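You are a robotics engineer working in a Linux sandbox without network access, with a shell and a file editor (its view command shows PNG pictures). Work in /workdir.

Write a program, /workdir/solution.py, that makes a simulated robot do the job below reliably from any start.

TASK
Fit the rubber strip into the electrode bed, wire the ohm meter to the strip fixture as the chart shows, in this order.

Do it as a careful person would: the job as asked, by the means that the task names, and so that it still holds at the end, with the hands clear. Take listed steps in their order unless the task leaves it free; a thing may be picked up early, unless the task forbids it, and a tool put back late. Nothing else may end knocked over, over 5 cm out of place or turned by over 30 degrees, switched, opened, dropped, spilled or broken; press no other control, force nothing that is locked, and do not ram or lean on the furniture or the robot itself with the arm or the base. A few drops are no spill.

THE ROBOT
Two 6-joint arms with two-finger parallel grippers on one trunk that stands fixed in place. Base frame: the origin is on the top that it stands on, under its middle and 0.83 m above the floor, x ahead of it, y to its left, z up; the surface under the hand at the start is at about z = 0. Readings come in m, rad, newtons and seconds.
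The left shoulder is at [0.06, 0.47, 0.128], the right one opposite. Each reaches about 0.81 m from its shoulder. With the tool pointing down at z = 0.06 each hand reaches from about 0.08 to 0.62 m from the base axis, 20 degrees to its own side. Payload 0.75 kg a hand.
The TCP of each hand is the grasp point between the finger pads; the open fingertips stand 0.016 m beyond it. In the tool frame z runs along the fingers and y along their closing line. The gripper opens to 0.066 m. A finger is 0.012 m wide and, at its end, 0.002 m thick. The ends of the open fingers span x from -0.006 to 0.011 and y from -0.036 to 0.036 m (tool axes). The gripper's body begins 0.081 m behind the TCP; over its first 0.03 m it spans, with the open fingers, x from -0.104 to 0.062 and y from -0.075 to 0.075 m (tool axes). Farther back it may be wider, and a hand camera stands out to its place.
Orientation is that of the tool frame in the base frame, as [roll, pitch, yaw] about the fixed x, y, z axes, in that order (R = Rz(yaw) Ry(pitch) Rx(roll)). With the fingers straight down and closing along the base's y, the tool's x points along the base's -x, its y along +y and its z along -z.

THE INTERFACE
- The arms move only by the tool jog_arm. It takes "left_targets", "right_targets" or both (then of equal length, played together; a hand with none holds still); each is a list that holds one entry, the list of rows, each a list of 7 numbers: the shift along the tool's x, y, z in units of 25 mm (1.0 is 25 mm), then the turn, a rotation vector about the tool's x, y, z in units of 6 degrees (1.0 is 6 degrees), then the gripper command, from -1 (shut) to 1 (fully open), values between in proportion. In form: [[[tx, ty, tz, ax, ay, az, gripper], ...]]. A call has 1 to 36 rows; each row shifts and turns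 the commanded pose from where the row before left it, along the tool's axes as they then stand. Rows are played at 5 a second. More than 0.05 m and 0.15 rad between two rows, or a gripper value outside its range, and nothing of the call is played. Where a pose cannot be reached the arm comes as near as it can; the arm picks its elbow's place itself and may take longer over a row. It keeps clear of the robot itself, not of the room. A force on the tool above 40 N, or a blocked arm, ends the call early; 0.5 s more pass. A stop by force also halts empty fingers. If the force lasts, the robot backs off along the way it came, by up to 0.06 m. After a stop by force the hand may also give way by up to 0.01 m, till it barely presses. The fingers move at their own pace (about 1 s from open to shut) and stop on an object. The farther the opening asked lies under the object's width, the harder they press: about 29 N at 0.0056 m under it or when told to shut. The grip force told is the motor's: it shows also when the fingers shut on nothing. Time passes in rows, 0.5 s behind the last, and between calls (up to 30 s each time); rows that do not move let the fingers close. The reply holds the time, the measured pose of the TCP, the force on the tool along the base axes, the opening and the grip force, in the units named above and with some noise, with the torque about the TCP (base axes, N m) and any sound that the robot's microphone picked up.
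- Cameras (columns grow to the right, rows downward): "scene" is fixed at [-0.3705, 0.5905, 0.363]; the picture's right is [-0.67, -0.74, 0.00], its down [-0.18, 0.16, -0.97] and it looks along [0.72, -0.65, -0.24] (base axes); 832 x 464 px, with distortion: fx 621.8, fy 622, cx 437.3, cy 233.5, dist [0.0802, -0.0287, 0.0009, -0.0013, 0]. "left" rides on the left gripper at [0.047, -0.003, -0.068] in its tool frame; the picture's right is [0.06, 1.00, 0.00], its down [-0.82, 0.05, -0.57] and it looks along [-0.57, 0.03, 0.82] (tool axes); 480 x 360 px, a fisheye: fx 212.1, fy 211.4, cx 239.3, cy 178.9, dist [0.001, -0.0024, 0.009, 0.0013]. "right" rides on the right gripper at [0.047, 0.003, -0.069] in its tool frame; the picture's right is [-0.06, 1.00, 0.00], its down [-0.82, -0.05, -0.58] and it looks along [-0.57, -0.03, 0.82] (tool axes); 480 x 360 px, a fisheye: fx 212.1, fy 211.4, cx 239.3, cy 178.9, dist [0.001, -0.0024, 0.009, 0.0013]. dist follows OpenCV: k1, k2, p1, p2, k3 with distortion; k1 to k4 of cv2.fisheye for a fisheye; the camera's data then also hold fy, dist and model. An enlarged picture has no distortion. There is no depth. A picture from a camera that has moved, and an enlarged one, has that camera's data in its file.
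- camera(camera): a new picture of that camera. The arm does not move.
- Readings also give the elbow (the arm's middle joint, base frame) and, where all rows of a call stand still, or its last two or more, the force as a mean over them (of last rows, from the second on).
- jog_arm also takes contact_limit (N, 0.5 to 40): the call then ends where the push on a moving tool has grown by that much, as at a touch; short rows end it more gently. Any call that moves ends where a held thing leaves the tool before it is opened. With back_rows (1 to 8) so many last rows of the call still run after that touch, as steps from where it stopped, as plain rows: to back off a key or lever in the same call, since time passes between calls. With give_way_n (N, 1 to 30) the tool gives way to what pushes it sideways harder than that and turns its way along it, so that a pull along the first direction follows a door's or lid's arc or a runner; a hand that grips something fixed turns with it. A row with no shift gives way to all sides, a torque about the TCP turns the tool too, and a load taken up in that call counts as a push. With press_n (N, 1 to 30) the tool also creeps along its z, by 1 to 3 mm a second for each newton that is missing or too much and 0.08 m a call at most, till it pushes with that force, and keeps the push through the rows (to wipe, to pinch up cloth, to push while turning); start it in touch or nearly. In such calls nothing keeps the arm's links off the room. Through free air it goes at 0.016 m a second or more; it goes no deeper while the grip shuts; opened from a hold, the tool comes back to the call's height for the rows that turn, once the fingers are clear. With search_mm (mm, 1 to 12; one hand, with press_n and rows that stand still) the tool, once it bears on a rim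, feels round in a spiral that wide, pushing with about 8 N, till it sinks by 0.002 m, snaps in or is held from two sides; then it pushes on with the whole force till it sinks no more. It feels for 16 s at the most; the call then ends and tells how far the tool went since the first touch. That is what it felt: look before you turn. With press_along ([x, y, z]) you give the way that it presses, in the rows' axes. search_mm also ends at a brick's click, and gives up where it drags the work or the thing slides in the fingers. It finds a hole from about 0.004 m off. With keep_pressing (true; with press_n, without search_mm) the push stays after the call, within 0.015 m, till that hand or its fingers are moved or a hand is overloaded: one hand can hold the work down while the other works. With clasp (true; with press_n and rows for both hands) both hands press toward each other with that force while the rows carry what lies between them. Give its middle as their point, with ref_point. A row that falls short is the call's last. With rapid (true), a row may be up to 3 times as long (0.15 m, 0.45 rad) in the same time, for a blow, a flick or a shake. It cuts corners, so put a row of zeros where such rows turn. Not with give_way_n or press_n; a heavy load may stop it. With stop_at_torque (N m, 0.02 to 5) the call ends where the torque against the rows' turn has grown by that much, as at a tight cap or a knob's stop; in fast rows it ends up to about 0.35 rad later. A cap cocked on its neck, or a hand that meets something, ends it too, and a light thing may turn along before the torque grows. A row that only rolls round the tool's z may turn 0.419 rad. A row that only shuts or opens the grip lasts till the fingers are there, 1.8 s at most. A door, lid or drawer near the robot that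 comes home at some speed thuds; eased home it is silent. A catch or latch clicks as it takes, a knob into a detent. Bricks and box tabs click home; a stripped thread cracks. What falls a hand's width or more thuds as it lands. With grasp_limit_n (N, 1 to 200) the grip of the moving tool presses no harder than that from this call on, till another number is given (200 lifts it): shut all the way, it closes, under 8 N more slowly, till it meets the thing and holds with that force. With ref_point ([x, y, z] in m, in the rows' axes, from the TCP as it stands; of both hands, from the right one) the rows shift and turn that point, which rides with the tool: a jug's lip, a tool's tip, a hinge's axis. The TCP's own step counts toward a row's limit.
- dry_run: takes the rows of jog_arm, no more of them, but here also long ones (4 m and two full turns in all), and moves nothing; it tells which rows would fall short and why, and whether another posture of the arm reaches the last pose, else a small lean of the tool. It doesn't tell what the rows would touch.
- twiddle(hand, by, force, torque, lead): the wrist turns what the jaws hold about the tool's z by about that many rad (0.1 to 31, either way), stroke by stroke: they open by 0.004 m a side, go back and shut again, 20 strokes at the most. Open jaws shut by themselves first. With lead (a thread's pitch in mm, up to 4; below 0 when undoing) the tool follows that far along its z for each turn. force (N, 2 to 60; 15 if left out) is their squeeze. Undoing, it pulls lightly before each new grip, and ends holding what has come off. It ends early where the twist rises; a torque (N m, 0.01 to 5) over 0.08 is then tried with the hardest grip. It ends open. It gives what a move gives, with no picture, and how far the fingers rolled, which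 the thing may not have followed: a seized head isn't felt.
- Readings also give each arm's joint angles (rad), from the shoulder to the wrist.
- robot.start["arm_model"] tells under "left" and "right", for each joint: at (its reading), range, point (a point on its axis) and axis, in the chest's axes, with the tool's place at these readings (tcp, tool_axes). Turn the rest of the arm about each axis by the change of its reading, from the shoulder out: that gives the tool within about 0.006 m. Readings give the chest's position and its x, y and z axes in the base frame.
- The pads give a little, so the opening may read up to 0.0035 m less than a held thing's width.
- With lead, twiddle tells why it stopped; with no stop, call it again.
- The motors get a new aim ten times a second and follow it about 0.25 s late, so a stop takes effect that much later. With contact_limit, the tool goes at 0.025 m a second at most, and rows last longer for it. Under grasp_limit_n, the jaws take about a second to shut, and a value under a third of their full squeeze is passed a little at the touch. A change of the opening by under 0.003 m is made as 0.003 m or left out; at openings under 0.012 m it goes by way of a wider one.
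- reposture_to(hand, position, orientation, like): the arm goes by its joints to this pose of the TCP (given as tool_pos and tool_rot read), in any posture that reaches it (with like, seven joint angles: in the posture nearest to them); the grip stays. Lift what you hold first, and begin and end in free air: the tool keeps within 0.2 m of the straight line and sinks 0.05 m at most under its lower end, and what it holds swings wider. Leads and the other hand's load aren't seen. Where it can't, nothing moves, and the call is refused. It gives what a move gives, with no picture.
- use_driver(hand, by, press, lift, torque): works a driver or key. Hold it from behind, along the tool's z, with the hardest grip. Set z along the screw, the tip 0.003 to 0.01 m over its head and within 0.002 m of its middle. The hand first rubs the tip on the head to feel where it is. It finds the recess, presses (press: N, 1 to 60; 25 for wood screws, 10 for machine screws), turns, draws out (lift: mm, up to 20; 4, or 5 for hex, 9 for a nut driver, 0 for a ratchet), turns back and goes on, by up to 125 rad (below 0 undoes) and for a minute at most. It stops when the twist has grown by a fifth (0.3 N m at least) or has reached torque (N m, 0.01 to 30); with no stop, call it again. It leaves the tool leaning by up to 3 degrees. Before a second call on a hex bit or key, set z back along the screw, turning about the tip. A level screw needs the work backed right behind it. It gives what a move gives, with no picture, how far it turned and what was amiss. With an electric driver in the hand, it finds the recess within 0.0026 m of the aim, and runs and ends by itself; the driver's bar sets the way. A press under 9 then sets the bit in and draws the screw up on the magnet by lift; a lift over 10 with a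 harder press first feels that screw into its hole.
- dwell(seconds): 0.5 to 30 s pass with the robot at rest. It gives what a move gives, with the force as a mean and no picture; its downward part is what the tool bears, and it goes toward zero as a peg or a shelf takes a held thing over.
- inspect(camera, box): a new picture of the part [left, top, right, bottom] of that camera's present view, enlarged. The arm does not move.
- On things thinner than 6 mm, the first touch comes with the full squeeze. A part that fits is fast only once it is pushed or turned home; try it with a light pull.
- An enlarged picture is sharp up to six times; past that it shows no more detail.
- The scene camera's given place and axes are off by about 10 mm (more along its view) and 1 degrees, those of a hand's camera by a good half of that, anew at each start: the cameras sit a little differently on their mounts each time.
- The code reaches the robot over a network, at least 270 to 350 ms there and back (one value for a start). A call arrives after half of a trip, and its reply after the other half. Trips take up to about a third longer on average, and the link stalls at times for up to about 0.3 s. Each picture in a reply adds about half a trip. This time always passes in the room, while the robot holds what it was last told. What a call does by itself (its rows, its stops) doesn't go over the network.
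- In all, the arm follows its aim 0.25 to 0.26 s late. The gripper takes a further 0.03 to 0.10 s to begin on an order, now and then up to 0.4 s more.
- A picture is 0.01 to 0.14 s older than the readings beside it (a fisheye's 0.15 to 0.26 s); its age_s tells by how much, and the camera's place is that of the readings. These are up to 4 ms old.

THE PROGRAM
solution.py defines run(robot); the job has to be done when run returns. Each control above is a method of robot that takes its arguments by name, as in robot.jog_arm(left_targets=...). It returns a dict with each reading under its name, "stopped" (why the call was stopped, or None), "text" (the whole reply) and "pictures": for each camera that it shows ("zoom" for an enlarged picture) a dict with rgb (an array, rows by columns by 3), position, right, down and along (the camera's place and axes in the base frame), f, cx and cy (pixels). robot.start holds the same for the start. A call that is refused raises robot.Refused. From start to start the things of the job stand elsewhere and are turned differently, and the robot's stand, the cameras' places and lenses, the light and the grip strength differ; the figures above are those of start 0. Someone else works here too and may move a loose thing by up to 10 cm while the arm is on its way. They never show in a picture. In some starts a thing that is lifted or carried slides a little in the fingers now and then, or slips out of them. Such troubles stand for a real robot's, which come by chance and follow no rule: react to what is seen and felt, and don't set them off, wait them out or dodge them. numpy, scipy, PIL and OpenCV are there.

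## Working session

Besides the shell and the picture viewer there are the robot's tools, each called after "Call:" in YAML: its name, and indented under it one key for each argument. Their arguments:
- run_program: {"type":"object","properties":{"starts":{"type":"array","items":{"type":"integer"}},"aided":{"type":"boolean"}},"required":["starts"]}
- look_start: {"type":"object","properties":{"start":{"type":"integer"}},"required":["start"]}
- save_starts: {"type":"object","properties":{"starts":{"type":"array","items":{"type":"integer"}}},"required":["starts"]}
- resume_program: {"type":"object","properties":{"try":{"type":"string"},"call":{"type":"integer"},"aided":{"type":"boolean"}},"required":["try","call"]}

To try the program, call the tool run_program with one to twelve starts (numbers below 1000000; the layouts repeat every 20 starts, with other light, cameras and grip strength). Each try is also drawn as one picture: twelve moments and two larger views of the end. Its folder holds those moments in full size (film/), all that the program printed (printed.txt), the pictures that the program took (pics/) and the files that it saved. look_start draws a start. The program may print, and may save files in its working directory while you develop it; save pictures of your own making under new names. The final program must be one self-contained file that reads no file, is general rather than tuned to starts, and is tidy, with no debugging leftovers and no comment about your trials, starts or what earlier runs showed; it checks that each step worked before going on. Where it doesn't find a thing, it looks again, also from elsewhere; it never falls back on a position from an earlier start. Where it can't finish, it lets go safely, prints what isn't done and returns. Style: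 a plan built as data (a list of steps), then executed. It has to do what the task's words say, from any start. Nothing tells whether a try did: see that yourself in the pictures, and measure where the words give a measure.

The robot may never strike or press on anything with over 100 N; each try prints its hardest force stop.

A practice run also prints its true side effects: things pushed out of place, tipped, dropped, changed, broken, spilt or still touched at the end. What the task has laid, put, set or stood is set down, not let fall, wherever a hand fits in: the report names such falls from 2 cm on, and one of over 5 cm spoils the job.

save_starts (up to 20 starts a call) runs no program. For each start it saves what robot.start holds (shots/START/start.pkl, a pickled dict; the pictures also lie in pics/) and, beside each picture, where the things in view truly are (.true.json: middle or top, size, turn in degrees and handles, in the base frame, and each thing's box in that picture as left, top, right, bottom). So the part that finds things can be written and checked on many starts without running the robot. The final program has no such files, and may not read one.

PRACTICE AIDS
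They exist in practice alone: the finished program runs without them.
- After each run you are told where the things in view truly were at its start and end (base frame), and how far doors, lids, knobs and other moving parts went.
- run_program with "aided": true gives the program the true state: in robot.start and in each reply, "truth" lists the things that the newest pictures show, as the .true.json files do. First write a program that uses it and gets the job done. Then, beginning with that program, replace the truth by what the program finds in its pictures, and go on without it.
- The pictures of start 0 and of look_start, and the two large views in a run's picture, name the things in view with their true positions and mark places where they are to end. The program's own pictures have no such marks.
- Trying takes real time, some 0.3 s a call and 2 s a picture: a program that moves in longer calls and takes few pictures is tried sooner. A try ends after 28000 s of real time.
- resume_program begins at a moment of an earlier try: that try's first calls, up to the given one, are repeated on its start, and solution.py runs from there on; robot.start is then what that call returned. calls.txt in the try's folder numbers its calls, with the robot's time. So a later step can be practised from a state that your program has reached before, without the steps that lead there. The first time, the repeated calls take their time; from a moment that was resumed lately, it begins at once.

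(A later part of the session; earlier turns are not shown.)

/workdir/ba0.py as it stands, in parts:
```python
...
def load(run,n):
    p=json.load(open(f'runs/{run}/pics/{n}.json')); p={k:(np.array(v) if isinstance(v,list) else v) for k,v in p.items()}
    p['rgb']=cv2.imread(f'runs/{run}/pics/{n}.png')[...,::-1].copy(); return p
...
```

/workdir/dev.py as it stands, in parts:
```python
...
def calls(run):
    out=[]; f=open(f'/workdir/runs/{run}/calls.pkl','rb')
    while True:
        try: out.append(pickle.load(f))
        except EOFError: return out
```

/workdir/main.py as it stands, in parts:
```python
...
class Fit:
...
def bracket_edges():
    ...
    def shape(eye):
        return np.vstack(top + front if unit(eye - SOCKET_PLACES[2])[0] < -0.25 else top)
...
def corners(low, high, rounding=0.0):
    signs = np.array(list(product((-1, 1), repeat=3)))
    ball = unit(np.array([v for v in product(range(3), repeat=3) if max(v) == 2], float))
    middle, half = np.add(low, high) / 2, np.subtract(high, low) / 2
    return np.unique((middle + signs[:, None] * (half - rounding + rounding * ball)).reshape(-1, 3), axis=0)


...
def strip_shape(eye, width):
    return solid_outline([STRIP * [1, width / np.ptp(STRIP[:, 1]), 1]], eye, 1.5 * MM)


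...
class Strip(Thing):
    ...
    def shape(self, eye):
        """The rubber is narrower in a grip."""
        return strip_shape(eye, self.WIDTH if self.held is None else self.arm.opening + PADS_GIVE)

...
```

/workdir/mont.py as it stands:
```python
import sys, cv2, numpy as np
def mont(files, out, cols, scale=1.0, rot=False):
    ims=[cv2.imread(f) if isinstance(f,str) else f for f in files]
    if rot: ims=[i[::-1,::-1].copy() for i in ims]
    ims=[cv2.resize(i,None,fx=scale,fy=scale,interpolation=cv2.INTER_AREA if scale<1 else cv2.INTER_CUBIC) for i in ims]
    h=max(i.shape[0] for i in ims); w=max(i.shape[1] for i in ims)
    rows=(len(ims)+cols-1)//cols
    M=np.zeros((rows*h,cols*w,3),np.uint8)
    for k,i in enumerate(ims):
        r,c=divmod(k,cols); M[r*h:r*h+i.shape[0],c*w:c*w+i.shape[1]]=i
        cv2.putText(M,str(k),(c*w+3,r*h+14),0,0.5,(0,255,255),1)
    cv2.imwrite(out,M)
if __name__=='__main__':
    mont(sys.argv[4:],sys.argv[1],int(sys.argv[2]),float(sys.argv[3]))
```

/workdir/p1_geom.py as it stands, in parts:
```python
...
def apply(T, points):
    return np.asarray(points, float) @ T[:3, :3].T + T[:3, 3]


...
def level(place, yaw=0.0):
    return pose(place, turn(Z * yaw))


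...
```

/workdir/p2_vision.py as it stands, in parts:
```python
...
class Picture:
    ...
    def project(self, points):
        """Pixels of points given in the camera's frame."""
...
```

```bash
cd /workdir && cut -c1-220 runs/017_start5/log.txt | grep -v "^\[[0-9]* [0-9]*s\]   fit.*box_shape" | head -150
```

```text
[2 4s]   fit 1 fingers_shape share 0.98 n 82 d [ 4.46  5.25 -6.32] [-0.17  0.01  0.29] sd [0.08 0.17 0.17] [0.41 0.45 0.23]
[4 4s]   fit 7 fingers_shape share 0.98 n 82 d [-6.47  2.6   1.47] [-0.25  0.14 -0.05] sd [0.1  0.19 0.19] [0.43 0.51 0.3 ]
[23 43s] > grasp strip
[25 49s]   fit 23 Strip share 1.00 n 133 d [ 0.13 -1.4   0.53] [0.65 0.6  1.99] sd [0.12 0.07 0.28] [1.58 0.3  0.08]
[27 54s]   run_up right [0.02 0.71 1.11] F [0.9 0.1 3.4]
[30 58s]   fit 24 Strip share 0.96 n 97 d [0.09 0.31 0.17] [-0.07 -0.24  1.11] sd [0.08 0.05 0.17] [1.01 0.18 0.07]
[30 58s] > aim_strip
[32 62s]   fit 25 Strip share 0.86 n 87 d [ 0.04 -0.01 -0.22] [-0.1  -0.02 -0.06] sd [0.09 0.06 0.28] [1.35 0.46 0.07]
[32 62s]   fit 26 Strip share 0.85 n 86 d [ 0.05 -0.01 -0.22] [-0.26 -0.04 -0.06] sd [0.09 0.06 0.28] [1.5  0.46 0.07]
[34 65s] > nest_strip
[35 68s]   run_up right [0.28 0.74 0.67] F [-0.4  0.2  1.4]
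[38 75s]   nest [-1.72 -1.81  0.28] [0.52 1.27 0.51]
[38 75s] > release strip
[41 80s] > review right
[43 87s]   fit 29 Strip share 0.67 n 102 d [ 0.43  0.46 -1.99] [ 0.62 -0.45  0.04] sd [0.44 0.63 0.33] [0.61 0.42 0.67]
[43 87s]   fit 30 Strip share 0.50 n 76 d [  7.88  -0.66 -12.16] [7.59 1.65 1.75] sd [0.83 1.56 0.64] [0.94 0.82 1.93]
[43 87s]   home? strip True [ 0.43  0.46 -1.99] [ 0.62 -0.45  0.04]
[46 91s] > advance_lead red plug for FORCE + red plug for A
[46 91s] > grasp red plug for FORCE + red plug for A
[48 99s]   fit 31 plug_shape share 1.00 n 118 d [-6.6  -2.05  3.43] [ 0.46  0.42 -3.41] sd [0.25 0.08 0.22] [0.73 0.93 0.16]
[49 99s]   fit 32 plug_shape share 1.00 n 114 d [-12.03   1.08   3.27] [ 0.31 -0.42  1.95] sd [0.27 0.08 0.21] [0.67 0.78 0.15]
[51 105s]   run_up left [2.21 0.57 0.05] F [ 0.  -1.2  1.1] right [ 1.13 -0.22 -0.64] F [0.3 2.2 5.8]
[54 109s]   fit 33 plug_shape share 1.00 n 57 d [ 0.39 -2.14  0.03] [-0.84 -0.32 -0.34] sd [0.37 0.08 0.18] [0.81 0.9  0.2 ]
[55 109s]   fit 34 plug_shape share 1.00 n 50 d [0.26 0.2  0.28] [-0.03  0.61  0.21] sd [0.46 0.06 0.21] [0.66 0.78 0.13]
[55 109s] > aim_plugs red plug for FORCE + red plug for A
[60 121s]   run_up left [-2.03 -0.85 -0.7 ] F [-2.4  3.5  1.5] right [-1.34  1.26 -0.12] F [-1.6 -3.   1.4]
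[61 121s]   fit 37 plug_shape share 1.00 n 55 d [-0.19  0.08 -0.02] [0.39 0.41 0.51] sd [0.43 0.1  0.21] [0.89 1.06 0.21]
[61 121s]   fit 38 socket_shape share 1.00 n 70 d [0.33 0.97 1.13] [ 0.05  0.07 -0.06] sd [0.54 0.15 0.35] [0.26 0.27 0.26]
[62 121s]   fit 39 plug_shape share 1.00 n 49 d [ 0.19 -0.12 -0.19] [ 0.17 -0.23 -0.22] sd [0.51 0.07 0.24] [0.73 0.84 0.15]
[62 121s]   fit 40 socket_shape share 1.00 n 75 d [ 0.42 -0.41  0.69] [ 0.11  0.03 -0.06] sd [0.5  0.14 0.35] [0.25 0.27 0.29]
[62 121s] > enter red plug for FORCE + red plug for A
[63 125s]   run_up left [-1.68 -0.49  0.42] F [-3.5  4.4 -0.5] right [-3.81  0.48  0.11] F [-7.3 -8.5  3.8]
[64 126s]   press red plug for FORCE + 3 ahead 3.7 tip [5.69 0.26 1.19] F [-4.8  4.9  0.2] None None
[65 129s]   run_up right [-1.32  0.5   0.07] F [-5.  -7.6  3.2]
[66 131s]   press red plug for A 3 ahead 3.3 tip [ 5.82 -0.27  0.93] F [-4.7 -6.5  2. ] None None
[67 132s]   press red plug for FORCE + 14 ahead 8.2 tip [12.94  0.31  1.4 ] F [-5.8  2.2 -1.7] None None
[68 134s]   press red plug for FORCE + 16 ahead 1.5 tip [13.69  0.37  1.25] F [-7.1  1.3 -0.2] None None
[69 135s]   press red plug for FORCE + 18 ahead 1.5 tip [18.1   2.91  1.59] F [-5.6  2.9 -1. ] None None
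[70 137s]   press red plug for FORCE + 20 ahead 1.5 tip [27.83  8.98  1.3 ] F [-0.8  1.5 -2.7] None None
[72 140s]   press red plug for A 14 ahead 8.1 tip [13.83 -0.36  0.79] F [-8.4 -4.5  2.6] None None
[73 141s]   press red plug for A 16 ahead 1.5 tip [14.35 -0.24  0.79] F [-10.5  -9.6   2.7] None None
[74 143s]   press red plug for A 18 ahead 1.5 tip [18.21 -0.34  0.94] F [-6.2 -1.5  3.6] snap None
[75 144s] > release red plug for FORCE + red plug for A
[78 149s] > review left right
[80 152s]   fit 43 plug_shape share 1.00 n 125 d [-1.75  0.7   0.03] [ 0.94  0.42 -0.32] sd [0.28 0.22 0.19] [3.28 0.79 0.67]
[80 152s]   home? red plug for FORCE + True [-1.75  0.7   0.03] [ 0.94  0.42 -0.32]
[81 152s]   fit 45 Strip share 0.60 n 92 d [-0.66  0.58 -1.95] [ 0.56 -0.37 -0.09] sd [0.53 0.63 0.35] [0.64 0.45 0.68]
[81 152s]   fit 46 Strip share 0.58 n 88 d [-13.67  -1.07 -12.63] [ 9.57 -2.58 -1.36] sd [0.77 1.43 0.57] [0.89 0.77 1.81]
[81 152s]   fit 47 plug_shape share 1.00 n 119 d [ 0.21  0.15 -0.04] [ 0.72  0.55 -0.43] sd [0.29 0.17 0.19] [2.14 0.8  0.5 ]
[81 152s]   home? red plug for A True [ 0.21  0.15 -0.04] [ 0.72  0.55 -0.43]
[81 152s] PRINT Starting over: not right home: strip
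[82 156s] > search strip
[86 159s]   fit 48 Strip share 0.62 n 73 d [1.76 3.74 9.08] [-0.66 -0.45 -3.75] sd [1.64 0.11 1.51] [2.17 0.42 0.1 ]
[86 159s]   fit 49 Strip share 0.62 n 75 d [13.59  4.61  4.6 ] [ 2.84 -1.59  2.22] sd [2.32 0.18 1.98] [1.77 0.52 0.12]
[86 159s]   fit 50 Strip share 0.70 n 89 d [6.13 3.23 7.44] [3.75 2.02 2.14] sd [1.84 0.2  1.83] [1.7  0.53 0.11]
[87 165s] > grasp strip
[87 165s] PRINT Starting over: there is no room for the right hand
[88 167s] > grasp strip
[88 167s] PRINT Starting over: there is no room for the right hand
[89 169s] > grasp strip
[89 169s] PRINT Starting over: there is no room for the right hand
[90 171s] > grasp strip
[90 171s] PRINT Starting over: there is no room for the right hand
[91 173s] > grasp strip
[91 173s] PRINT Starting over: there is no room for the right hand
[92 175s] > grasp strip
[92 175s] PRINT Starting over: there is no room for the right hand
[93 177s] > grasp strip
[93 177s] PRINT Starting over: there is no room for the right hand
[94 179s] > grasp strip
[94 179s] PRINT Starting over: there is no room for the right hand
[95 181s] > grasp strip
[95 181s] PRINT Starting over: there is no room for the right hand
[96 183s] > grasp strip
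[96 183s] PRINT Giving up: there is no room for the right hand. Not done: wire FORCE + to A with the red lead; wire SENSE + to B with the yellow lead; wire GUARD to E with the green lead; wire SENSE - to C with the blue 
```

```bash
cd /workdir && for s in 19 2 14; do echo == $s; grep -n "home?\|PRINT\|nest\|press\|!" runs/017_start$s/log.txt | cut -c1-220 | head -30; done
```

```text
== 19
31:[34 62s] > nest_strip
35:[40 78s]   nest [-1.11 -2.58 -0.36] [0.24 0.73 1.46]
41:[45 88s] PRINT Starting over: not right home: strip
115:[85 141s] PRINT Starting over: there is no room for the right hand
117:[86 142s] PRINT Starting over: there is no room for the right hand
119:[87 144s] PRINT Starting over: there is no room for the right hand
121:[88 146s] PRINT Starting over: there is no room for the right hand
123:[89 148s] PRINT Starting over: there is no room for the right hand
125:[90 150s] PRINT Starting over: there is no room for the right hand
127:[91 152s] PRINT Starting over: there is no room for the right hand
129:[92 154s] PRINT Starting over: there is no room for the right hand
131:[93 156s] PRINT Starting over: there is no room for the right hand
133:[94 157s] PRINT Giving up: there is no room for the right hand. Not done: fit the strip into the electrode bed; look over the leads; wire FORCE + to A with the red lead; wire SENSE + to B with the yellow lead; wire G
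== 2
33:[35 62s] > nest_strip
35:[39 72s]   nest [-1.43 -0.96 -1.83] [ 0.37  2.03 -1.13]
41:[44 83s]   home? strip True [ 1.01  0.04 -2.28] [ 0.83 -0.77  0.02]
59:[65 120s]   press red plug for A 3 ahead 4.1 tip [5.75 0.48 0.3 ] F [-4.5 -6.7  2.8] None None
62:[68 126s]   press red plug for FORCE + 3 ahead 3.6 tip [6.2  0.67 1.39] F [-6.   5.9  0.5] None None
63:[69 128s]   press red plug for FORCE + 14 ahead 7.8 tip [13.16  0.93  1.65] F [-10.5   6.6   0.7] None None
64:[70 129s]   press red plug for FORCE + 16 ahead 1.5 tip [17.7   0.74  1.5 ] F [-3.1 -0.8 -2.9] snap None
65:[72 132s]   press red plug for A 14 ahead 8.3 tip [12.43  0.23  0.1 ] F [-6.  -6.4 -0.8] None None
66:[73 133s]   press red plug for A 16 ahead 1.6 tip [13.32  0.33  0.49] F [-7.8 -4.9  1.8] None None
67:[74 135s]   press red plug for A 18 ahead 1.5 tip [17.18  0.31  0.49] F [-4.1 -3.3 -2.9] snap None
73:[80 143s]   home? red plug for FORCE + True [1.42 0.4  0.53] [-4.25 -4.46 -2.98]
78:[81 143s]   home? red plug for A True [ 0.22  0.06 -0.  ] [ 0.6   0.15 -0.05]
79:[81 143s] PRINT Starting over: not right home: strip
214:[139 207s] PRINT Starting over: there is no room for the right hand
216:[140 208s] PRINT Starting over: there is no room for the right hand
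218:[141 210s] PRINT Starting over: there is no room for the right hand
220:[142 212s] PRINT Starting over: there is no room for the right hand
222:[143 214s] PRINT Starting over: there is no room for the right hand
224:[144 216s] PRINT Starting over: there is no room for the right hand
226:[145 218s] PRINT Starting over: there is no room for the right hand
228:[146 219s] PRINT Starting over: there is no room for the right hand
230:[147 221s] PRINT Starting over: there is no room for the right hand
232:[148 223s] PRINT Giving up: there is no room for the right hand. Not done: wire FORCE + to A with the red lead; wire SENSE + to B with the yellow lead; wire GUARD to E with the green lead; wire SENSE - to C with the 
== 14
31:[34 59s] > nest_strip
34:[39 71s]   nest [-1.43 -2.02 -1.21] [ 0.95  1.52 -0.78]
40:[44 82s] PRINT Starting over: not right home: strip
47:[52 99s] PRINT Starting over: the strip isn't where it was
59:[66 132s]   ! jog_arm stopped in row 1 (right hand): the force on the tool passed its limit at 41 N (the readings are from after the stop); the commanded pose is now the measured one ['stopped in row 1 (right hand): t
60:[66 132s] PRINT Starting over: stopped in row 1 (right hand): the force on the tool passed its limit at 41 N (the readings are from after the stop); the commanded pose is now the measured one
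63:[69 136s] PRINT Starting over: the strip isn't where it was
82:[87 173s] PRINT Starting over: the strip isn't in the fingers
103:[104 206s]   ! jog_arm stopped in row 1 (right hand): the force on the tool passed its limit at 46 N (the readings are from after the stop); the commanded pose is now the measured one ['stopped in row 1 (right hand):
104:[104 206s] PRINT Starting over: stopped in row 1 (right hand): the force on the tool passed its limit at 46 N (the readings are from after the stop); the commanded pose is now the measured one
108:[110 217s]   ! jog_arm stopped in row 8 (right hand): the force on the tool passed its limit at 42 N (the readings are from after the stop); the commanded pose is now the measured one ['stopped in row 8 (right hand):
109:[110 217s] PRINT Starting over: stopped in row 8 (right hand): the force on the tool passed its limit at 42 N (the readings are from after the stop); the commanded pose is now the measured one
115:[118 233s]   ! jog_arm stopped in row 1 (right hand): the force on the tool passed its limit at 46 N (the readings are from after the stop); the commanded pose is now the measured one ['stopped in row 1 (right hand):
116:[118 233s] PRINT Starting over: stopped in row 1 (right hand): the force on the tool passed its limit at 46 N (the readings are from after the stop); the commanded pose is now the measured one
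121:[125 247s]   ! jog_arm stopped in row 9 (right hand): the force on the tool passed its limit at 42 N (the readings are from after the stop); the commanded pose is now the measured one ['stopped in row 9 (right hand):
122:[125 247s] PRINT Starting over: stopped in row 9 (right hand): the force on the tool passed its limit at 42 N (the readings are from after the stop); the commanded pose is now the measured one
128:[134 265s] PRINT Starting over: the strip isn't in the fingers
153:[153 296s] PRINT Giving up: there is no room for the right hand. Not done: fit the strip into the electrode bed; look over the leads; wire FORCE + to A with the red lead; wire SENSE + to B with the yellow lead; wire 
```

```bash
cd /workdir && ls runs/017_start5/fits | head -50; python mont.py v/a.jpg 2 1.2 runs/017_start5/fits/029_Strip.jpg runs/017_start5/fits/045_Strip.jpg $(ls runs/017_start19/fits/*Strip.jpg | sed -n 5p) $(ls runs/017_start14/fits/*Strip.jpg | sed -n 5p); sed -n 36,42p runs/017_start19/log.txt; sed -n 35,41p runs/017_start14/log.txt
```

```text
001_fingers_shape.jpg
002_box_shape.jpg
003_box_shape.jpg
004_box_shape.jpg
005_box_shape.jpg
006_box_shape.jpg
007_fingers_shape.jpg
008_box_shape.jpg
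009_box_shape.jpg
010_box_shape.jpg
011_box_shape.jpg
012_box_shape.jpg
013_box_shape.jpg
014_box_shape.jpg
015_box_shape.jpg
016_box_shape.jpg
017_box_shape.jpg
018_box_shape.jpg
019_box_shape.jpg
020_box_shape.jpg
021_box_shape.jpg
022_box_shape.jpg
023_Strip.jpg
024_Strip.jpg
025_Strip.jpg
026_Strip.jpg
027_box_shape.jpg
028_box_shape.jpg
029_Strip.jpg
030_Strip.jpg
031_plug_shape.jpg
032_plug_shape.jpg
033_plug_shape.jpg
034_plug_shape.jpg
035_box_shape.jpg
036_box_shape.jpg
037_plug_shape.jpg
038_socket_shape.jpg
039_plug_shape.jpg
040_socket_shape.jpg
041_box_shape.jpg
042_box_shape.jpg
043_plug_shape.jpg
044_box_shape.jpg
045_Strip.jpg
046_Strip.jpg
047_plug_shape.jpg
048_Strip.jpg
049_Strip.jpg
050_Strip.jpg
[40 78s] > release strip
[43 83s] > review right
[45 88s]   fit 28 box_shape share 0.90 n 301 d [ 1.41 -1.15  0.52] [ 0.05 -0.13  0.05] sd [0.16 0.08 0.15] [0.14 0.18 0.13]
[45 88s]   fit 29 Strip share 0.59 n 91 d [ 1.64  0.09 -2.95] [ 0.91 -0.49  0.07] sd [0.48 0.67 0.38] [0.63 0.47 0.67]
[45 88s]   fit 30 Strip share 0.55 n 83 d [ -7.83  -0.81 -12.96] [10.09 -1.98 -1.22] sd [0.66 1.26 0.5 ] [0.85 0.81 1.9 ]
[45 88s] PRINT Starting over: not right home: strip
[46 91s] > search strip
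[39 71s] > release strip
[42 76s] > review right
[44 82s]   fit 28 box_shape share 0.86 n 280 d [ 1.14 -1.22  0.52] [ 0.03 -0.11  0.05] sd [0.16 0.09 0.17] [0.15 0.19 0.12]
[44 82s]   fit 29 Strip share 0.59 n 91 d [-0.54  0.49 -2.47] [ 0.8   0.7  -0.12] sd [0.46 0.59 0.36] [0.69 0.5  0.67]
[44 82s]   fit 30 Strip share 0.53 n 80 d [ -7.77  -0.03 -14.03] [ 8.08 -0.85  0.16] sd [0.8  1.26 0.6 ] [0.96 0.89 1.8 ]
[44 82s] PRINT Starting over: not right home: strip
[45 84s] > search strip
```

View /workdir/v/a.jpg

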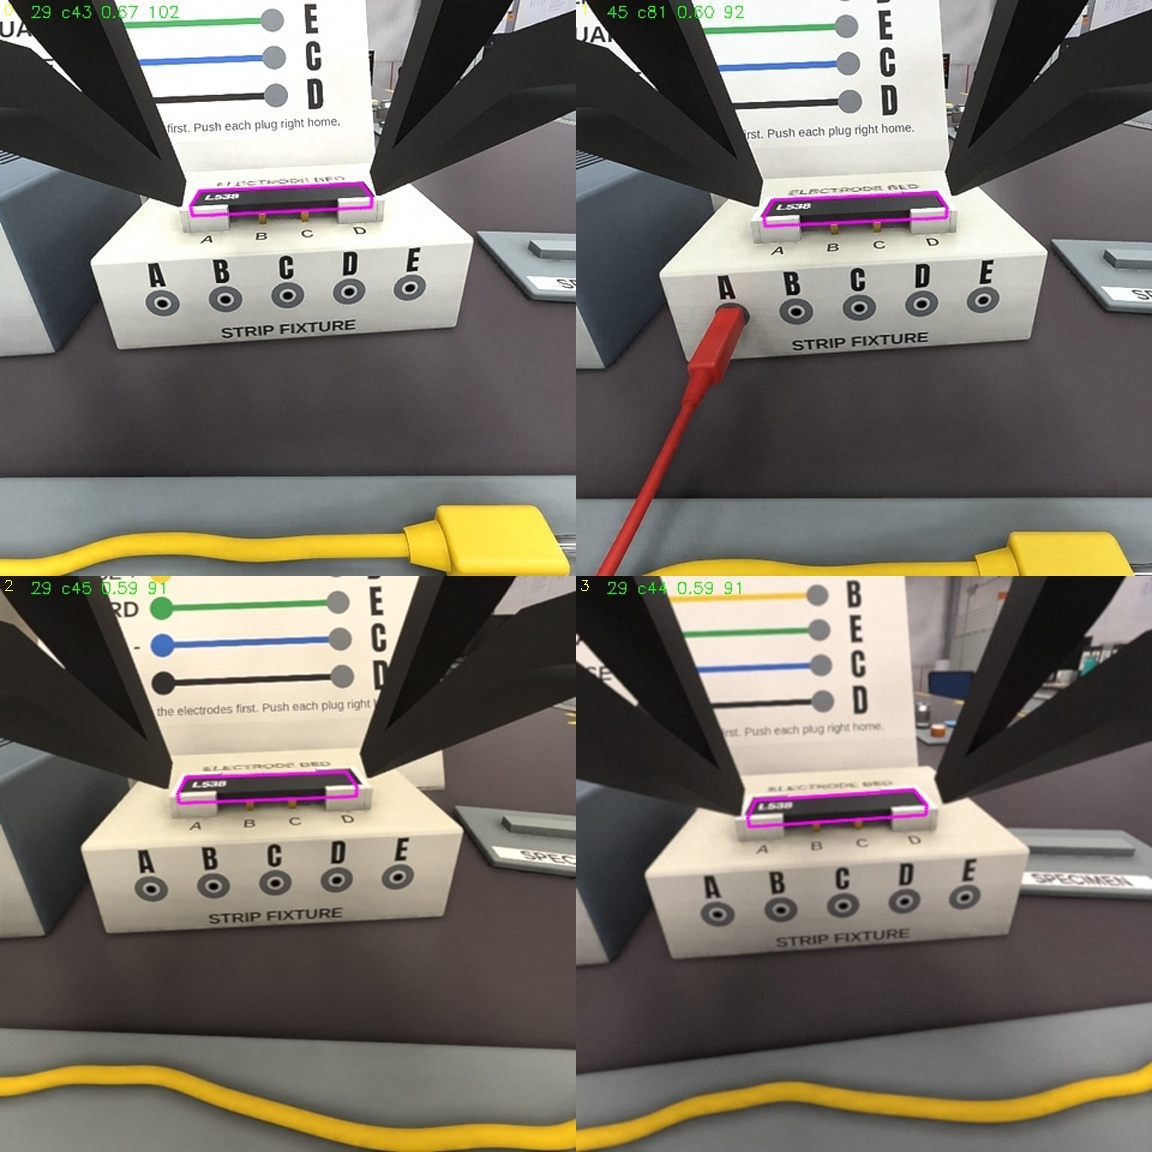

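```bash
cd /workdir && cat dev.py; ls -la runs/017_start5 | head -20; ls runs
```

```text
import numpy as np, pickle, os, time, json, cv2
from scipy.spatial.transform import Rotation as Rot

def rot_of(rpy): return Rot.from_euler('xyz', rpy).as_matrix()
def down(yaw=0., tilt=0., roll=0.):
    return Rot.from_euler('z', yaw, degrees=True).as_matrix() @ Rot.from_euler('x', roll, degrees=True).as_matrix() @ Rot.from_euler('y', -tilt, degrees=True).as_matrix() @ np.diag([-1., 1, -1])

def camR(pic): 
    M=np.array([pic['right'],pic['down'],pic['along']]).T
    u,_,v=np.linalg.svd(M); return u@v
def projc(pic,X):
    X=np.asarray(X,float)
    if pic.get('model')=='fisheye':
        r=np.hypot(X[...,0],X[...,1])+1e-12; th=np.arctan2(r,X[...,2]); k=pic['dist']
        d=th*(1+k[0]*th**2+k[1]*th**4+k[2]*th**6+k[3]*th**8)
        return np.stack([pic['cx']+pic['f']*d*X[...,0]/r, pic['cy']+pic['fy']*d*X[...,1]/r],-1)
    x=X[...,0]/X[...,2]; y=X[...,1]/X[...,2]
    if pic.get('model')=='radial':
        k=pic['dist']; r2=x*x+y*y; s=1+k[0]*r2+k[1]*r2**2+k[4]*r2**3
        x,y=x*s+2*k[2]*x*y+k[3]*(r2+2*x*x), y*s+k[2]*(r2+2*y*y)+2*k[3]*x*y
    return np.stack([pic['cx']+pic['f']*x,pic['cy']+pic.get('fy',pic['f'])*y],-1)
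def proj(pic,P): return projc(pic,(np.asarray(P)-pic['position'])@camR(pic))
def box_of(pic,P,m=10):
    uv=proj(pic,P); h,w=pic['rgb'].shape[:2]
    lo=np.maximum(uv.min(0)-m,0); hi=np.minimum(uv.max(0)+m,[w,h])
    return [int(lo[0]),int(lo[1]),int(hi[0]),int(hi[1])]

class Arm:
    def __init__(s, robot, side):
        s.robot, s.side = robot, side
        s.read(robot.start); s.cp, s.cR = s.p.copy(), s.R.copy(); s.g = 1.0
    def read(s, r):
        s.p = np.array(r[s.side+'_tool_pos']); s.R = rot_of(r[s.side+'_tool_rot']); s.last = r
    def rows(s, p, R, g, step=0.03, astep=0.12, hold=0):
        rv = Rot.from_matrix(s.cR.T @ R).as_rotvec()
        n = int(max(1, np.ceil(np.linalg.norm(p-s.cp)/step), np.ceil(np.linalg.norm(rv)/astep)))
        out = []; Rk = s.cR
        for k in range(n):
            out.append(list(Rk.T @ (p-s.cp)/n/0.025) + list(rv/n/np.radians(6)) + [g])
            Rk = Rk @ Rot.from_rotvec(rv/n).as_matrix()
        return out + [[0,0,0,0,0,0,g]]*hold
    def go(s, p, R=None, g=None, **k):
        p = np.array(p, float); R = s.cR if R is None else R; s.g = s.g if g is None else g
        kw = {a:k.pop(a) for a in list(k) if a not in ('step','astep','hold')}
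        rows = s.rows(p, R, s.g, **k)
        r = s.robot.jog_arm(**{s.side+'_targets': [[[float(x) for x in w] for w in rows]]}, **kw)
        s.read(r); s.cp, s.cR = p, R
        if 0: print(s.side, "cmd", p.round(4), 'err mm', ((s.p-p)*1000).round(1), 'deg', np.degrees(Rot.from_matrix(s.R@R.T).as_rotvec()).round(2), r['stopped'], r[s.side+'_contact_force'], r['clock'])
        return r

class Rec:
    """logs every call"""
    def __init__(s,robot):
        s._r=robot; s.start=robot.start; s.Refused=robot.Refused; s.f=open('calls.pkl','wb'); pickle.dump(('start',{},robot.start),s.f)
    def __getattr__(s,n):
        fn=getattr(s._r,n)
        def call(**k):
            r=fn(**k); pickle.dump((n,k,r),s.f); s.f.flush(); return r
        return call
def calls(run):
    out=[]; f=open(f'/workdir/runs/{run}/calls.pkl','rb')
    while True:
        try: out.append(pickle.load(f))
        except EOFError: return out
total 26556
drwxr-xr-x  5 agent agent     4096 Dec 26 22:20 .
drwxr-xr-x 33 agent agent     4096 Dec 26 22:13 ..
-rw-r--r--  1 agent agent 25604441 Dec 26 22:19 calls.pkl
-rw-r--r--  1 agent agent     1771 Jan  1  1970 calls.txt
drwxr-xr-x  2 agent agent     4096 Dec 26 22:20 film
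-rw-r--r--  1 agent agent  1534243 Jan  1  1970 film.png
drwxr-xr-x  2 agent agent     4096 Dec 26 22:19 fits
-rw-r--r--  1 agent agent     9423 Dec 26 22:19 log.txt
drwxr-xr-x  2 agent agent     4096 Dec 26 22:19 pics
-rw-r--r--  1 agent agent      744 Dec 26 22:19 printed.txt
-rw-r--r--  1 agent agent       93 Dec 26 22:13 solution.py
002_start1
003_start0
004_start0
004_start1
004_start4
005_start4
006_start0
006_start1
006_start6
007_start0
007_start1
008_start0
008_start3
009_start0
009_start3
010_start0
010_start3
011_start19
011_start2
011_start5
012_start14
012_start19
012_start2
013_start19
014_start19
015_start19
016_start19
017_start14
017_start19
017_start2
017_start5
```

```bash
cd /workdir && cat > replay.py <<'E'
"""replay a recorded run offline (replies in recorded order), stop when `until(job,n)` or calls run out"""
import numpy as np, cv2, pickle, main as M
from dev import calls
np.set_printoptions(precision=2,suppress=True,linewidth=200)
class End(BaseException): pass
class Replay:
    class Refused(Exception): pass
    def __init__(s,run,upto=None):
        s.c=calls(run); s.start=s.c[0][2]; s.n=0; s.upto=upto or len(s.c)-1; s.truth=s.start.get('truth')
    def __getattr__(s,name):
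        def call(**k):
            if s.n>=s.upto: raise End()
            n,kk,r=s.c[s.n+1]
            if n!=name: print('replay diverged at',s.n+1,n,name); raise End()
            s.n+=1; s.truth=r.get('truth',s.truth); return r
        return call
def replay(run,upto=None,patch=None):
    robot=Replay(run,upto); job=M.Job(robot)
    if patch: patch(job)
    try:
        for _,step,*a in M.PLAN: step(job,*a)
    except (End,M.Trouble) as e: pass
    return job,robot
E
cat > t_rev.py <<'E'
from replay import *
import sys
out=[]
for run,n in (('017_start5',43),('017_start19',45),('017_start14',44),('017_start2',44)):
    got={}
    def patch(job):
        s=job.sight
        def sight(arm,pic,shape=None):
            b=s(arm,pic,shape); got['pic'],got['box']=pic,b; return b
        job.sight=sight
    job,robot=replay(run,n,patch)
    out.append((got['pic'],got['box'],[t for t in robot.truth if 'strip' in t['name']]))
    print(run,out[-1][2])
pickle.dump(out,open('v/rev.pkl','wb'))
E
python t_rev.py
```

```text
017_start5 [{'name': 'rubber strip', 'centre': [0.387, -0.159, 0.07], 'size': [0.1, 0.02, 0.006], 'yaw': -90.0, 'tilt': 0, 'foot_top_z': [0.067, 0.073]}]
Starting over: not right home: strip
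017_start19 [{'name': 'rubber strip', 'centre': [0.336, 0.041, 0.07], 'size': [0.1, 0.02, 0.006], 'yaw': -90.0, 'tilt': 0, 'foot_top_z': [0.067, 0.073]}]
Starting over: not right home: strip
017_start14 [{'name': 'rubber strip', 'centre': [0.336, -0.009, 0.07], 'size': [0.1, 0.02, 0.006], 'yaw': -90.0, 'tilt': 0, 'foot_top_z': [0.067, 0.073]}]
017_start2 [{'name': 'rubber strip', 'centre': [0.387, -0.109, 0.07], 'size': [0.1, 0.02, 0.006], 'yaw': -90.0, 'tilt': 0, 'foot_top_z': [0.067, 0.073]}]
```

```bash
cd /workdir && cat > t_rev2.py <<'E'
from replay import *
out=pickle.load(open('v/rev.pkl','rb')); ims=[]
for pic,box,tr in out:
    seat=box@M.level(M.BED-M.Z*1.4e-3,np.pi/2); T=M.inv(pic.eye)@seat
    print(M.inv(seat)[:3,:3]@(pic.eye[:3,3]-seat[:3,3])*1000)
    uv=pic.project(M.apply(T,M.corners([-62,-18,-8],[62,18,8])*1e-3)); lo=uv.min(0).astype(int); hi=uv.max(0).astype(int); sc=5
    im=cv2.resize(pic.rgb[lo[1]:hi[1],lo[0]:hi[0],::-1].astype(np.uint8),None,fx=sc,fy=sc,interpolation=cv2.INTER_CUBIC)
    E=M.strip_shape(M.inv(T)[:3,3],0.02)
    for u in pic.project(M.apply(T,E[:,:3])): cv2.circle(im,tuple(int(v) for v in ((u-lo+.5)*sc-.5)*16),20,(255,0,255),-1,cv2.LINE_AA,4)
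    E=M.bracket_edges()
    for u in pic.project(M.apply(M.inv(pic.eye)@box,E[:,:3])): cv2.circle(im,tuple(int(v) for v in ((u-lo+.5)*sc-.5)*16),20,(0,200,0),-1,cv2.LINE_AA,4)
    ims.append(cv2.resize(im[::-1,::-1],(1100,int(1100*im.shape[0]/im.shape[1]))))
cv2.imwrite('v/a.jpg',np.vstack(ims))
E
python t_rev2.py
```

```text
[  1.19 150.28  73.87]
[  5.07 146.61  77.76]
[  9.23 135.85  76.64]
[  2.96 133.75  82.34]
```

View /workdir/v/a.jpg

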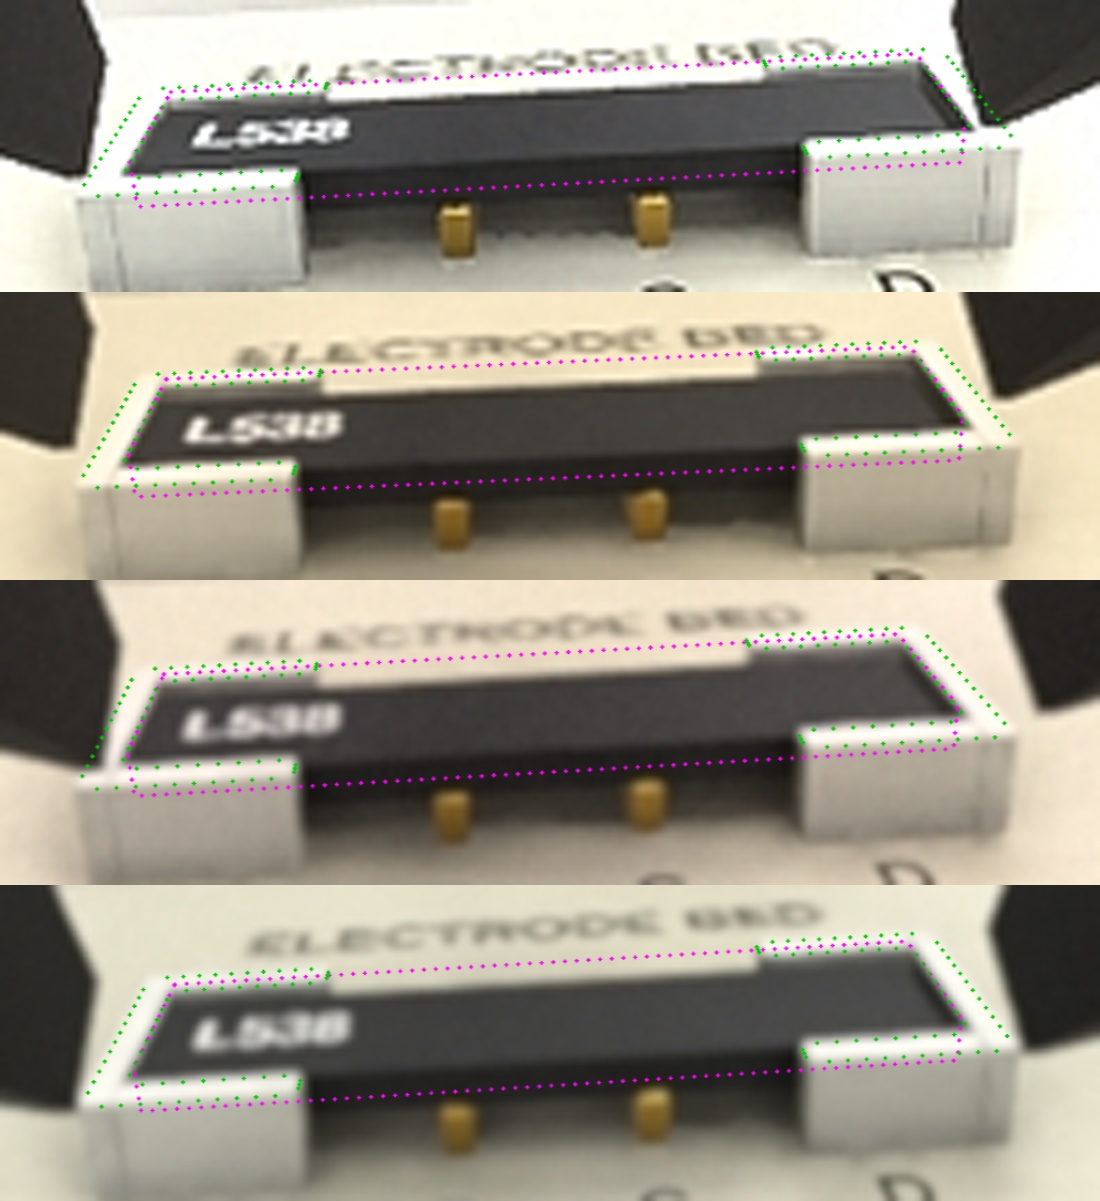

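```bash
cd /workdir && sed -n 41,110p runs/017_start14/log.txt | cut -c1-170; python mont.py v/a.jpg 4 0.6 $(ls runs/017_start14/fits/*Strip.jpg | sed -n 7,26p)
```

```text
[45 84s] > search strip
[49 88s]   fit 31 Strip share 0.86 n 74 d [ 5.53 -0.71 12.14] [ 0.59 -1.2  -1.72] sd [0.31 0.93 1.41] [3.98 2.72 1.83]
[49 88s]   fit 32 Strip share 0.26 n 42 d [-1.4   4.33  1.59] [-0.3   0.36 -0.5 ] sd [1.03 0.85 2.68] [3.83 2.72 0.9 ]
[49 88s]   fit 33 Strip share 0.27 n 44 d [ 6.74  0.7  -2.43] [-0.59  0.42 -0.84] sd [0.32 0.46 1.47] [3.63 2.62 0.83]
[50 94s] > grasp strip
[52 99s]   fit 34 Strip share 0.47 n 65 d [6.02 7.06 6.53] [-4.4  -1.46 -0.8 ] sd [0.39 0.15 2.54] [2.28 2.7  0.17]
[52 99s] PRINT Starting over: the strip isn't where it was
[53 102s] > search strip
[57 107s]   fit 35 Strip share 0.32 n 51 d [-8.17 -2.05 -7.54] [-0.16 -0.01 -1.72] sd [0.28 0.77 2.51] [4.   2.55 0.79]
[57 107s]   fit 36 Strip share 0.31 n 49 d [-6.74 -1.83 -7.2 ] [-0.19  0.14 -1.64] sd [0.28 0.8  2.6 ] [4.   2.56 0.8 ]
[58 107s]   fit 37 Strip share 0.77 n 123 d [9.57 7.31 1.87] [-6.15  0.35 -2.37] sd [0.22 0.98 1.58] [1.44 1.94 1.19]
[58 107s]   fit 38 Strip share 0.68 n 107 d [ 4.64 -3.21  0.37] [5.96 2.87 7.75] sd [1.26 2.82 3.29] [1.78 2.02 1.67]
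[58 107s]   fit 39 Strip share 0.77 n 122 d [11.34  6.95  3.14] [-5.29  0.16 -2.25] sd [0.22 1.05 1.64] [1.4  1.92 1.22]
[59 114s] > grasp strip
[61 120s]   fit 40 Strip share 0.72 n 102 d [1.07 1.81 4.1 ] [ 0.21 -0.21 -0.33] sd [0.14 0.19 0.69] [3.97 0.84 0.12]
[63 125s]   run_up right [3.2  2.69 9.48] F [-1.9 -2.6 19.4]
[64 128s]   run_up right [2.93 2.53 9.44] F [-5.6 -5.9 26.2]
[65 130s]   run_up right [3.49 2.99 9.27] F [-4.4 -5.8 33.9]
[66 132s]   ! jog_arm stopped in row 1 (right hand): the force on the tool passed its limit at 41 N (the readings are from after the stop); the commanded pose is now the 
[66 132s] PRINT Starting over: stopped in row 1 (right hand): the force on the tool passed its limit at 41 N (the readings are from after the stop); the commanded pose is
[67 134s] > grasp strip
[69 136s]   fit 41 Strip share 0.37 n 49 d [-5.34  6.03  9.06] [ 2.95 -0.24  2.59] sd [0.11 0.12 0.34] [1.89 0.39 0.2 ]
[69 136s] PRINT Starting over: the strip isn't where it was
[70 138s] > search strip
[74 144s]   fit 42 Strip share 0.34 n 54 d [-5.16  3.06 -4.98] [-0.18  0.07  4.18] sd [0.24 0.91 3.27] [3.98 2.59 0.71]
[75 144s]   fit 43 Strip share 0.29 n 46 d [-7.91 -1.4  -4.59] [-0.04 -1.26 -1.55] sd [0.28 0.85 2.76] [4.   2.61 0.81]
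[75 144s]   fit 44 Strip share 0.29 n 47 d [-4.92 -0.99 -4.14] [-0.05 -1.3  -1.55] sd [0.28 0.86 2.77] [4.   2.62 0.82]
[76 144s]   fit 45 Strip share 0.50 n 80 d [10.81  7.64 -1.79] [-1.33  1.87 13.77] sd [0.36 0.93 1.75] [3.02 2.05 1.19]
[76 144s]   fit 46 Strip share 0.31 n 50 d [11.2   5.08 -0.34] [-0.27  0.67 -1.73] sd [0.82 0.93 2.91] [3.81 2.7  0.9 ]
[76 144s]   fit 47 Strip share 0.45 n 72 d [-7.13  1.36  5.79] [-1.8   1.54 12.47] sd [0.34 0.9  1.83] [3.17 2.44 1.16]
[77 144s]   fit 48 Strip share 0.55 n 71 d [ 6.61  4.38 -0.93] [-2.07  1.41  2.08] sd [0.49 1.76 3.29] [3.4  2.56 1.44]
[77 144s]   fit 49 Strip share 0.29 n 39 d [12.39 -1.94  1.58] [-1.15 -0.23 -7.82] sd [0.65 0.86 2.86] [3.52 2.51 0.77]
[77 144s]   fit 50 Strip share 0.46 n 73 d [ 8.21 -3.43 -3.16] [ 0.24 -1.07  1.88] sd [0.44 1.12 2.08] [2.88 2.55 1.32]
[78 144s]   fit 51 Strip share 0.27 n 43 d [13.55  3.43 -6.53] [-0.7   3.08  9.83] sd [0.28 1.01 1.83] [3.09 1.98 1.18]
[78 144s]   fit 52 Strip share 0.74 n 118 d [ 2.7   3.18 -4.36] [-0.49  0.46  2.61] sd [0.34 2.42 3.46] [2.31 1.98 1.37]
[78 144s]   fit 53 Strip share 0.48 n 77 d [10.34  4.87  1.28] [-1.56  0.39  2.71] sd [0.53 1.41 2.6 ] [3.19 2.48 1.42]
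[79 153s] > grasp strip
[81 158s]   fit 54 Strip share 0.71 n 109 d [-0.79 -3.45 -2.2 ] [-0.27  0.06 -0.15] sd [0.16 0.2  1.23] [3.82 0.87 0.13]
[83 164s]   run_up right [0.71 3.02 7.41] F [-4.6 -3.2 16.7]
[84 166s]   run_up right [2.94 3.08 7.01] F [-2.9 -2.5 20.8]
[85 169s]   run_up right [2.47 1.94 7.12] F [-4.4 -4.8 25.6]
[87 173s] PRINT Starting over: the strip isn't in the fingers
[88 174s] > search strip
[92 180s]   fit 55 Strip share 0.26 n 42 d [-6.7  -1.84 -3.4 ] [ 0.12 -0.79 -0.86] sd [0.27 0.9  2.76] [4.   2.62 0.88]
[92 180s]   fit 56 Strip share 0.26 n 42 d [-8.14 -1.9  -2.57] [ 0.07 -0.36 -0.7 ] sd [0.27 0.91 2.79] [4.   2.61 0.88]
[93 180s]   fit 57 Strip share 0.48 n 76 d [-5.15 -0.27  3.41] [-1.26  0.47  7.08] sd [0.49 1.66 3.31] [3.38 2.78 1.34]
[93 180s]   fit 58 Strip share 0.48 n 76 d [ 7.28 -1.76  2.63] [-0.2  -0.01  1.36] sd [0.46 1.78 3.38] [3.29 2.75 1.39]
[93 180s]   fit 59 Strip share 0.48 n 76 d [-6.97  0.63  5.5 ] [-0.54  1.52  6.59] sd [0.48 0.92 1.74] [2.75 2.53 1.27]
[94 180s]   fit 60 Strip share 0.48 n 76 d [ 5.34 -1.55  2.67] [-0.32 -0.5   1.62] sd [0.39 1.75 3.35] [3.3  2.76 1.38]
[94 180s]   fit 61 Strip share 0.23 n 36 d [ 0.32  2.35 -2.81] [3.67 0.02 5.68] sd [0.44 1.01 1.53] [2.57 2.53 1.77]
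[94 180s]   fit 62 Strip share 0.48 n 77 d [11.39 -1.03  3.74] [-0.96 -0.55  1.64] sd [0.41 1.68 3.32] [3.37 2.77 1.34]
[95 180s]   fit 63 Strip share 0.48 n 77 d [16.76  0.34  6.33] [-0.49  0.03  1.35] sd [0.33 1.01 1.92] [2.89 2.42 1.21]
[95 180s]   fit 64 Strip share 0.47 n 75 d [-3.97 -0.57  2.39] [-0.75  0.64  7.03] sd [0.39 1.72 3.37] [3.35 2.78 1.37]
[95 180s]   fit 65 Strip share 0.48 n 77 d [-8.52  2.81  6.23] [-2.49  0.85  6.85] sd [0.97 1.46 3.1 ] [3.46 2.78 1.26]
[96 180s]   fit 66 Strip share 0.49 n 79 d [-0.93  3.32  9.89] [-2.14  1.25  6.69] sd [0.47 0.93 1.92] [2.88 2.44 1.14]
[96 180s]   fit 67 Strip share 0.75 n 120 d [8.28 8.25 2.49] [-6.08  0.5   1.99] sd [0.34 1.74 3.24] [3.01 2.05 1.1 ]
[96 180s]   fit 68 Strip share 0.48 n 76 d [-4.94  1.7   7.43] [-1.74  0.96  6.85] sd [0.36 1.3  2.64] [3.14 2.66 1.25]
[97 189s] > grasp strip
[99 195s]   fit 69 Strip share 0.71 n 100 d [-0.57  0.86  4.3 ] [ 0.18 -0.45 -0.16] sd [0.12 0.15 0.49] [3.98 0.84 0.11]
[101 200s]   run_up right [4.22 3.32 8.96] F [-3.8 -4.3 21.8]
[102 202s]   run_up right [4.75 3.6  8.71] F [-5.8 -5.2 27.8]
[103 205s]   run_up right [4.53 3.32 8.66] F [-4.8 -5.2 37.3]
[104 206s]   ! jog_arm stopped in row 1 (right hand): the force on the tool passed its limit at 46 N (the readings are from after the stop); the commanded pose is now the
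[104 206s] PRINT Starting over: stopped in row 1 (right hand): the force on the tool passed its limit at 46 N (the readings are from after the stop); the commanded pose i
[105 208s] > grasp strip
[107 210s]   fit 70 Strip share 0.70 n 95 d [-2.22  8.05  0.28] [-0.33  0.23 -0.4 ] sd [0.2  0.16 0.55] [3.97 0.79 0.12]
[109 215s]   run_up right [4.96 3.78 9.27] F [-7.1 -7.8 35.1]
[110 217s]   ! jog_arm stopped in row 8 (right hand): the force on the tool passed its limit at 42 N (the readings are from after the stop); the commanded pose is now the
[110 217s] PRINT Starting over: stopped in row 8 (right hand): the force on the tool passed its limit at 42 N (the readings are from after the stop); the commanded pose i
[111 219s] > grasp strip
```

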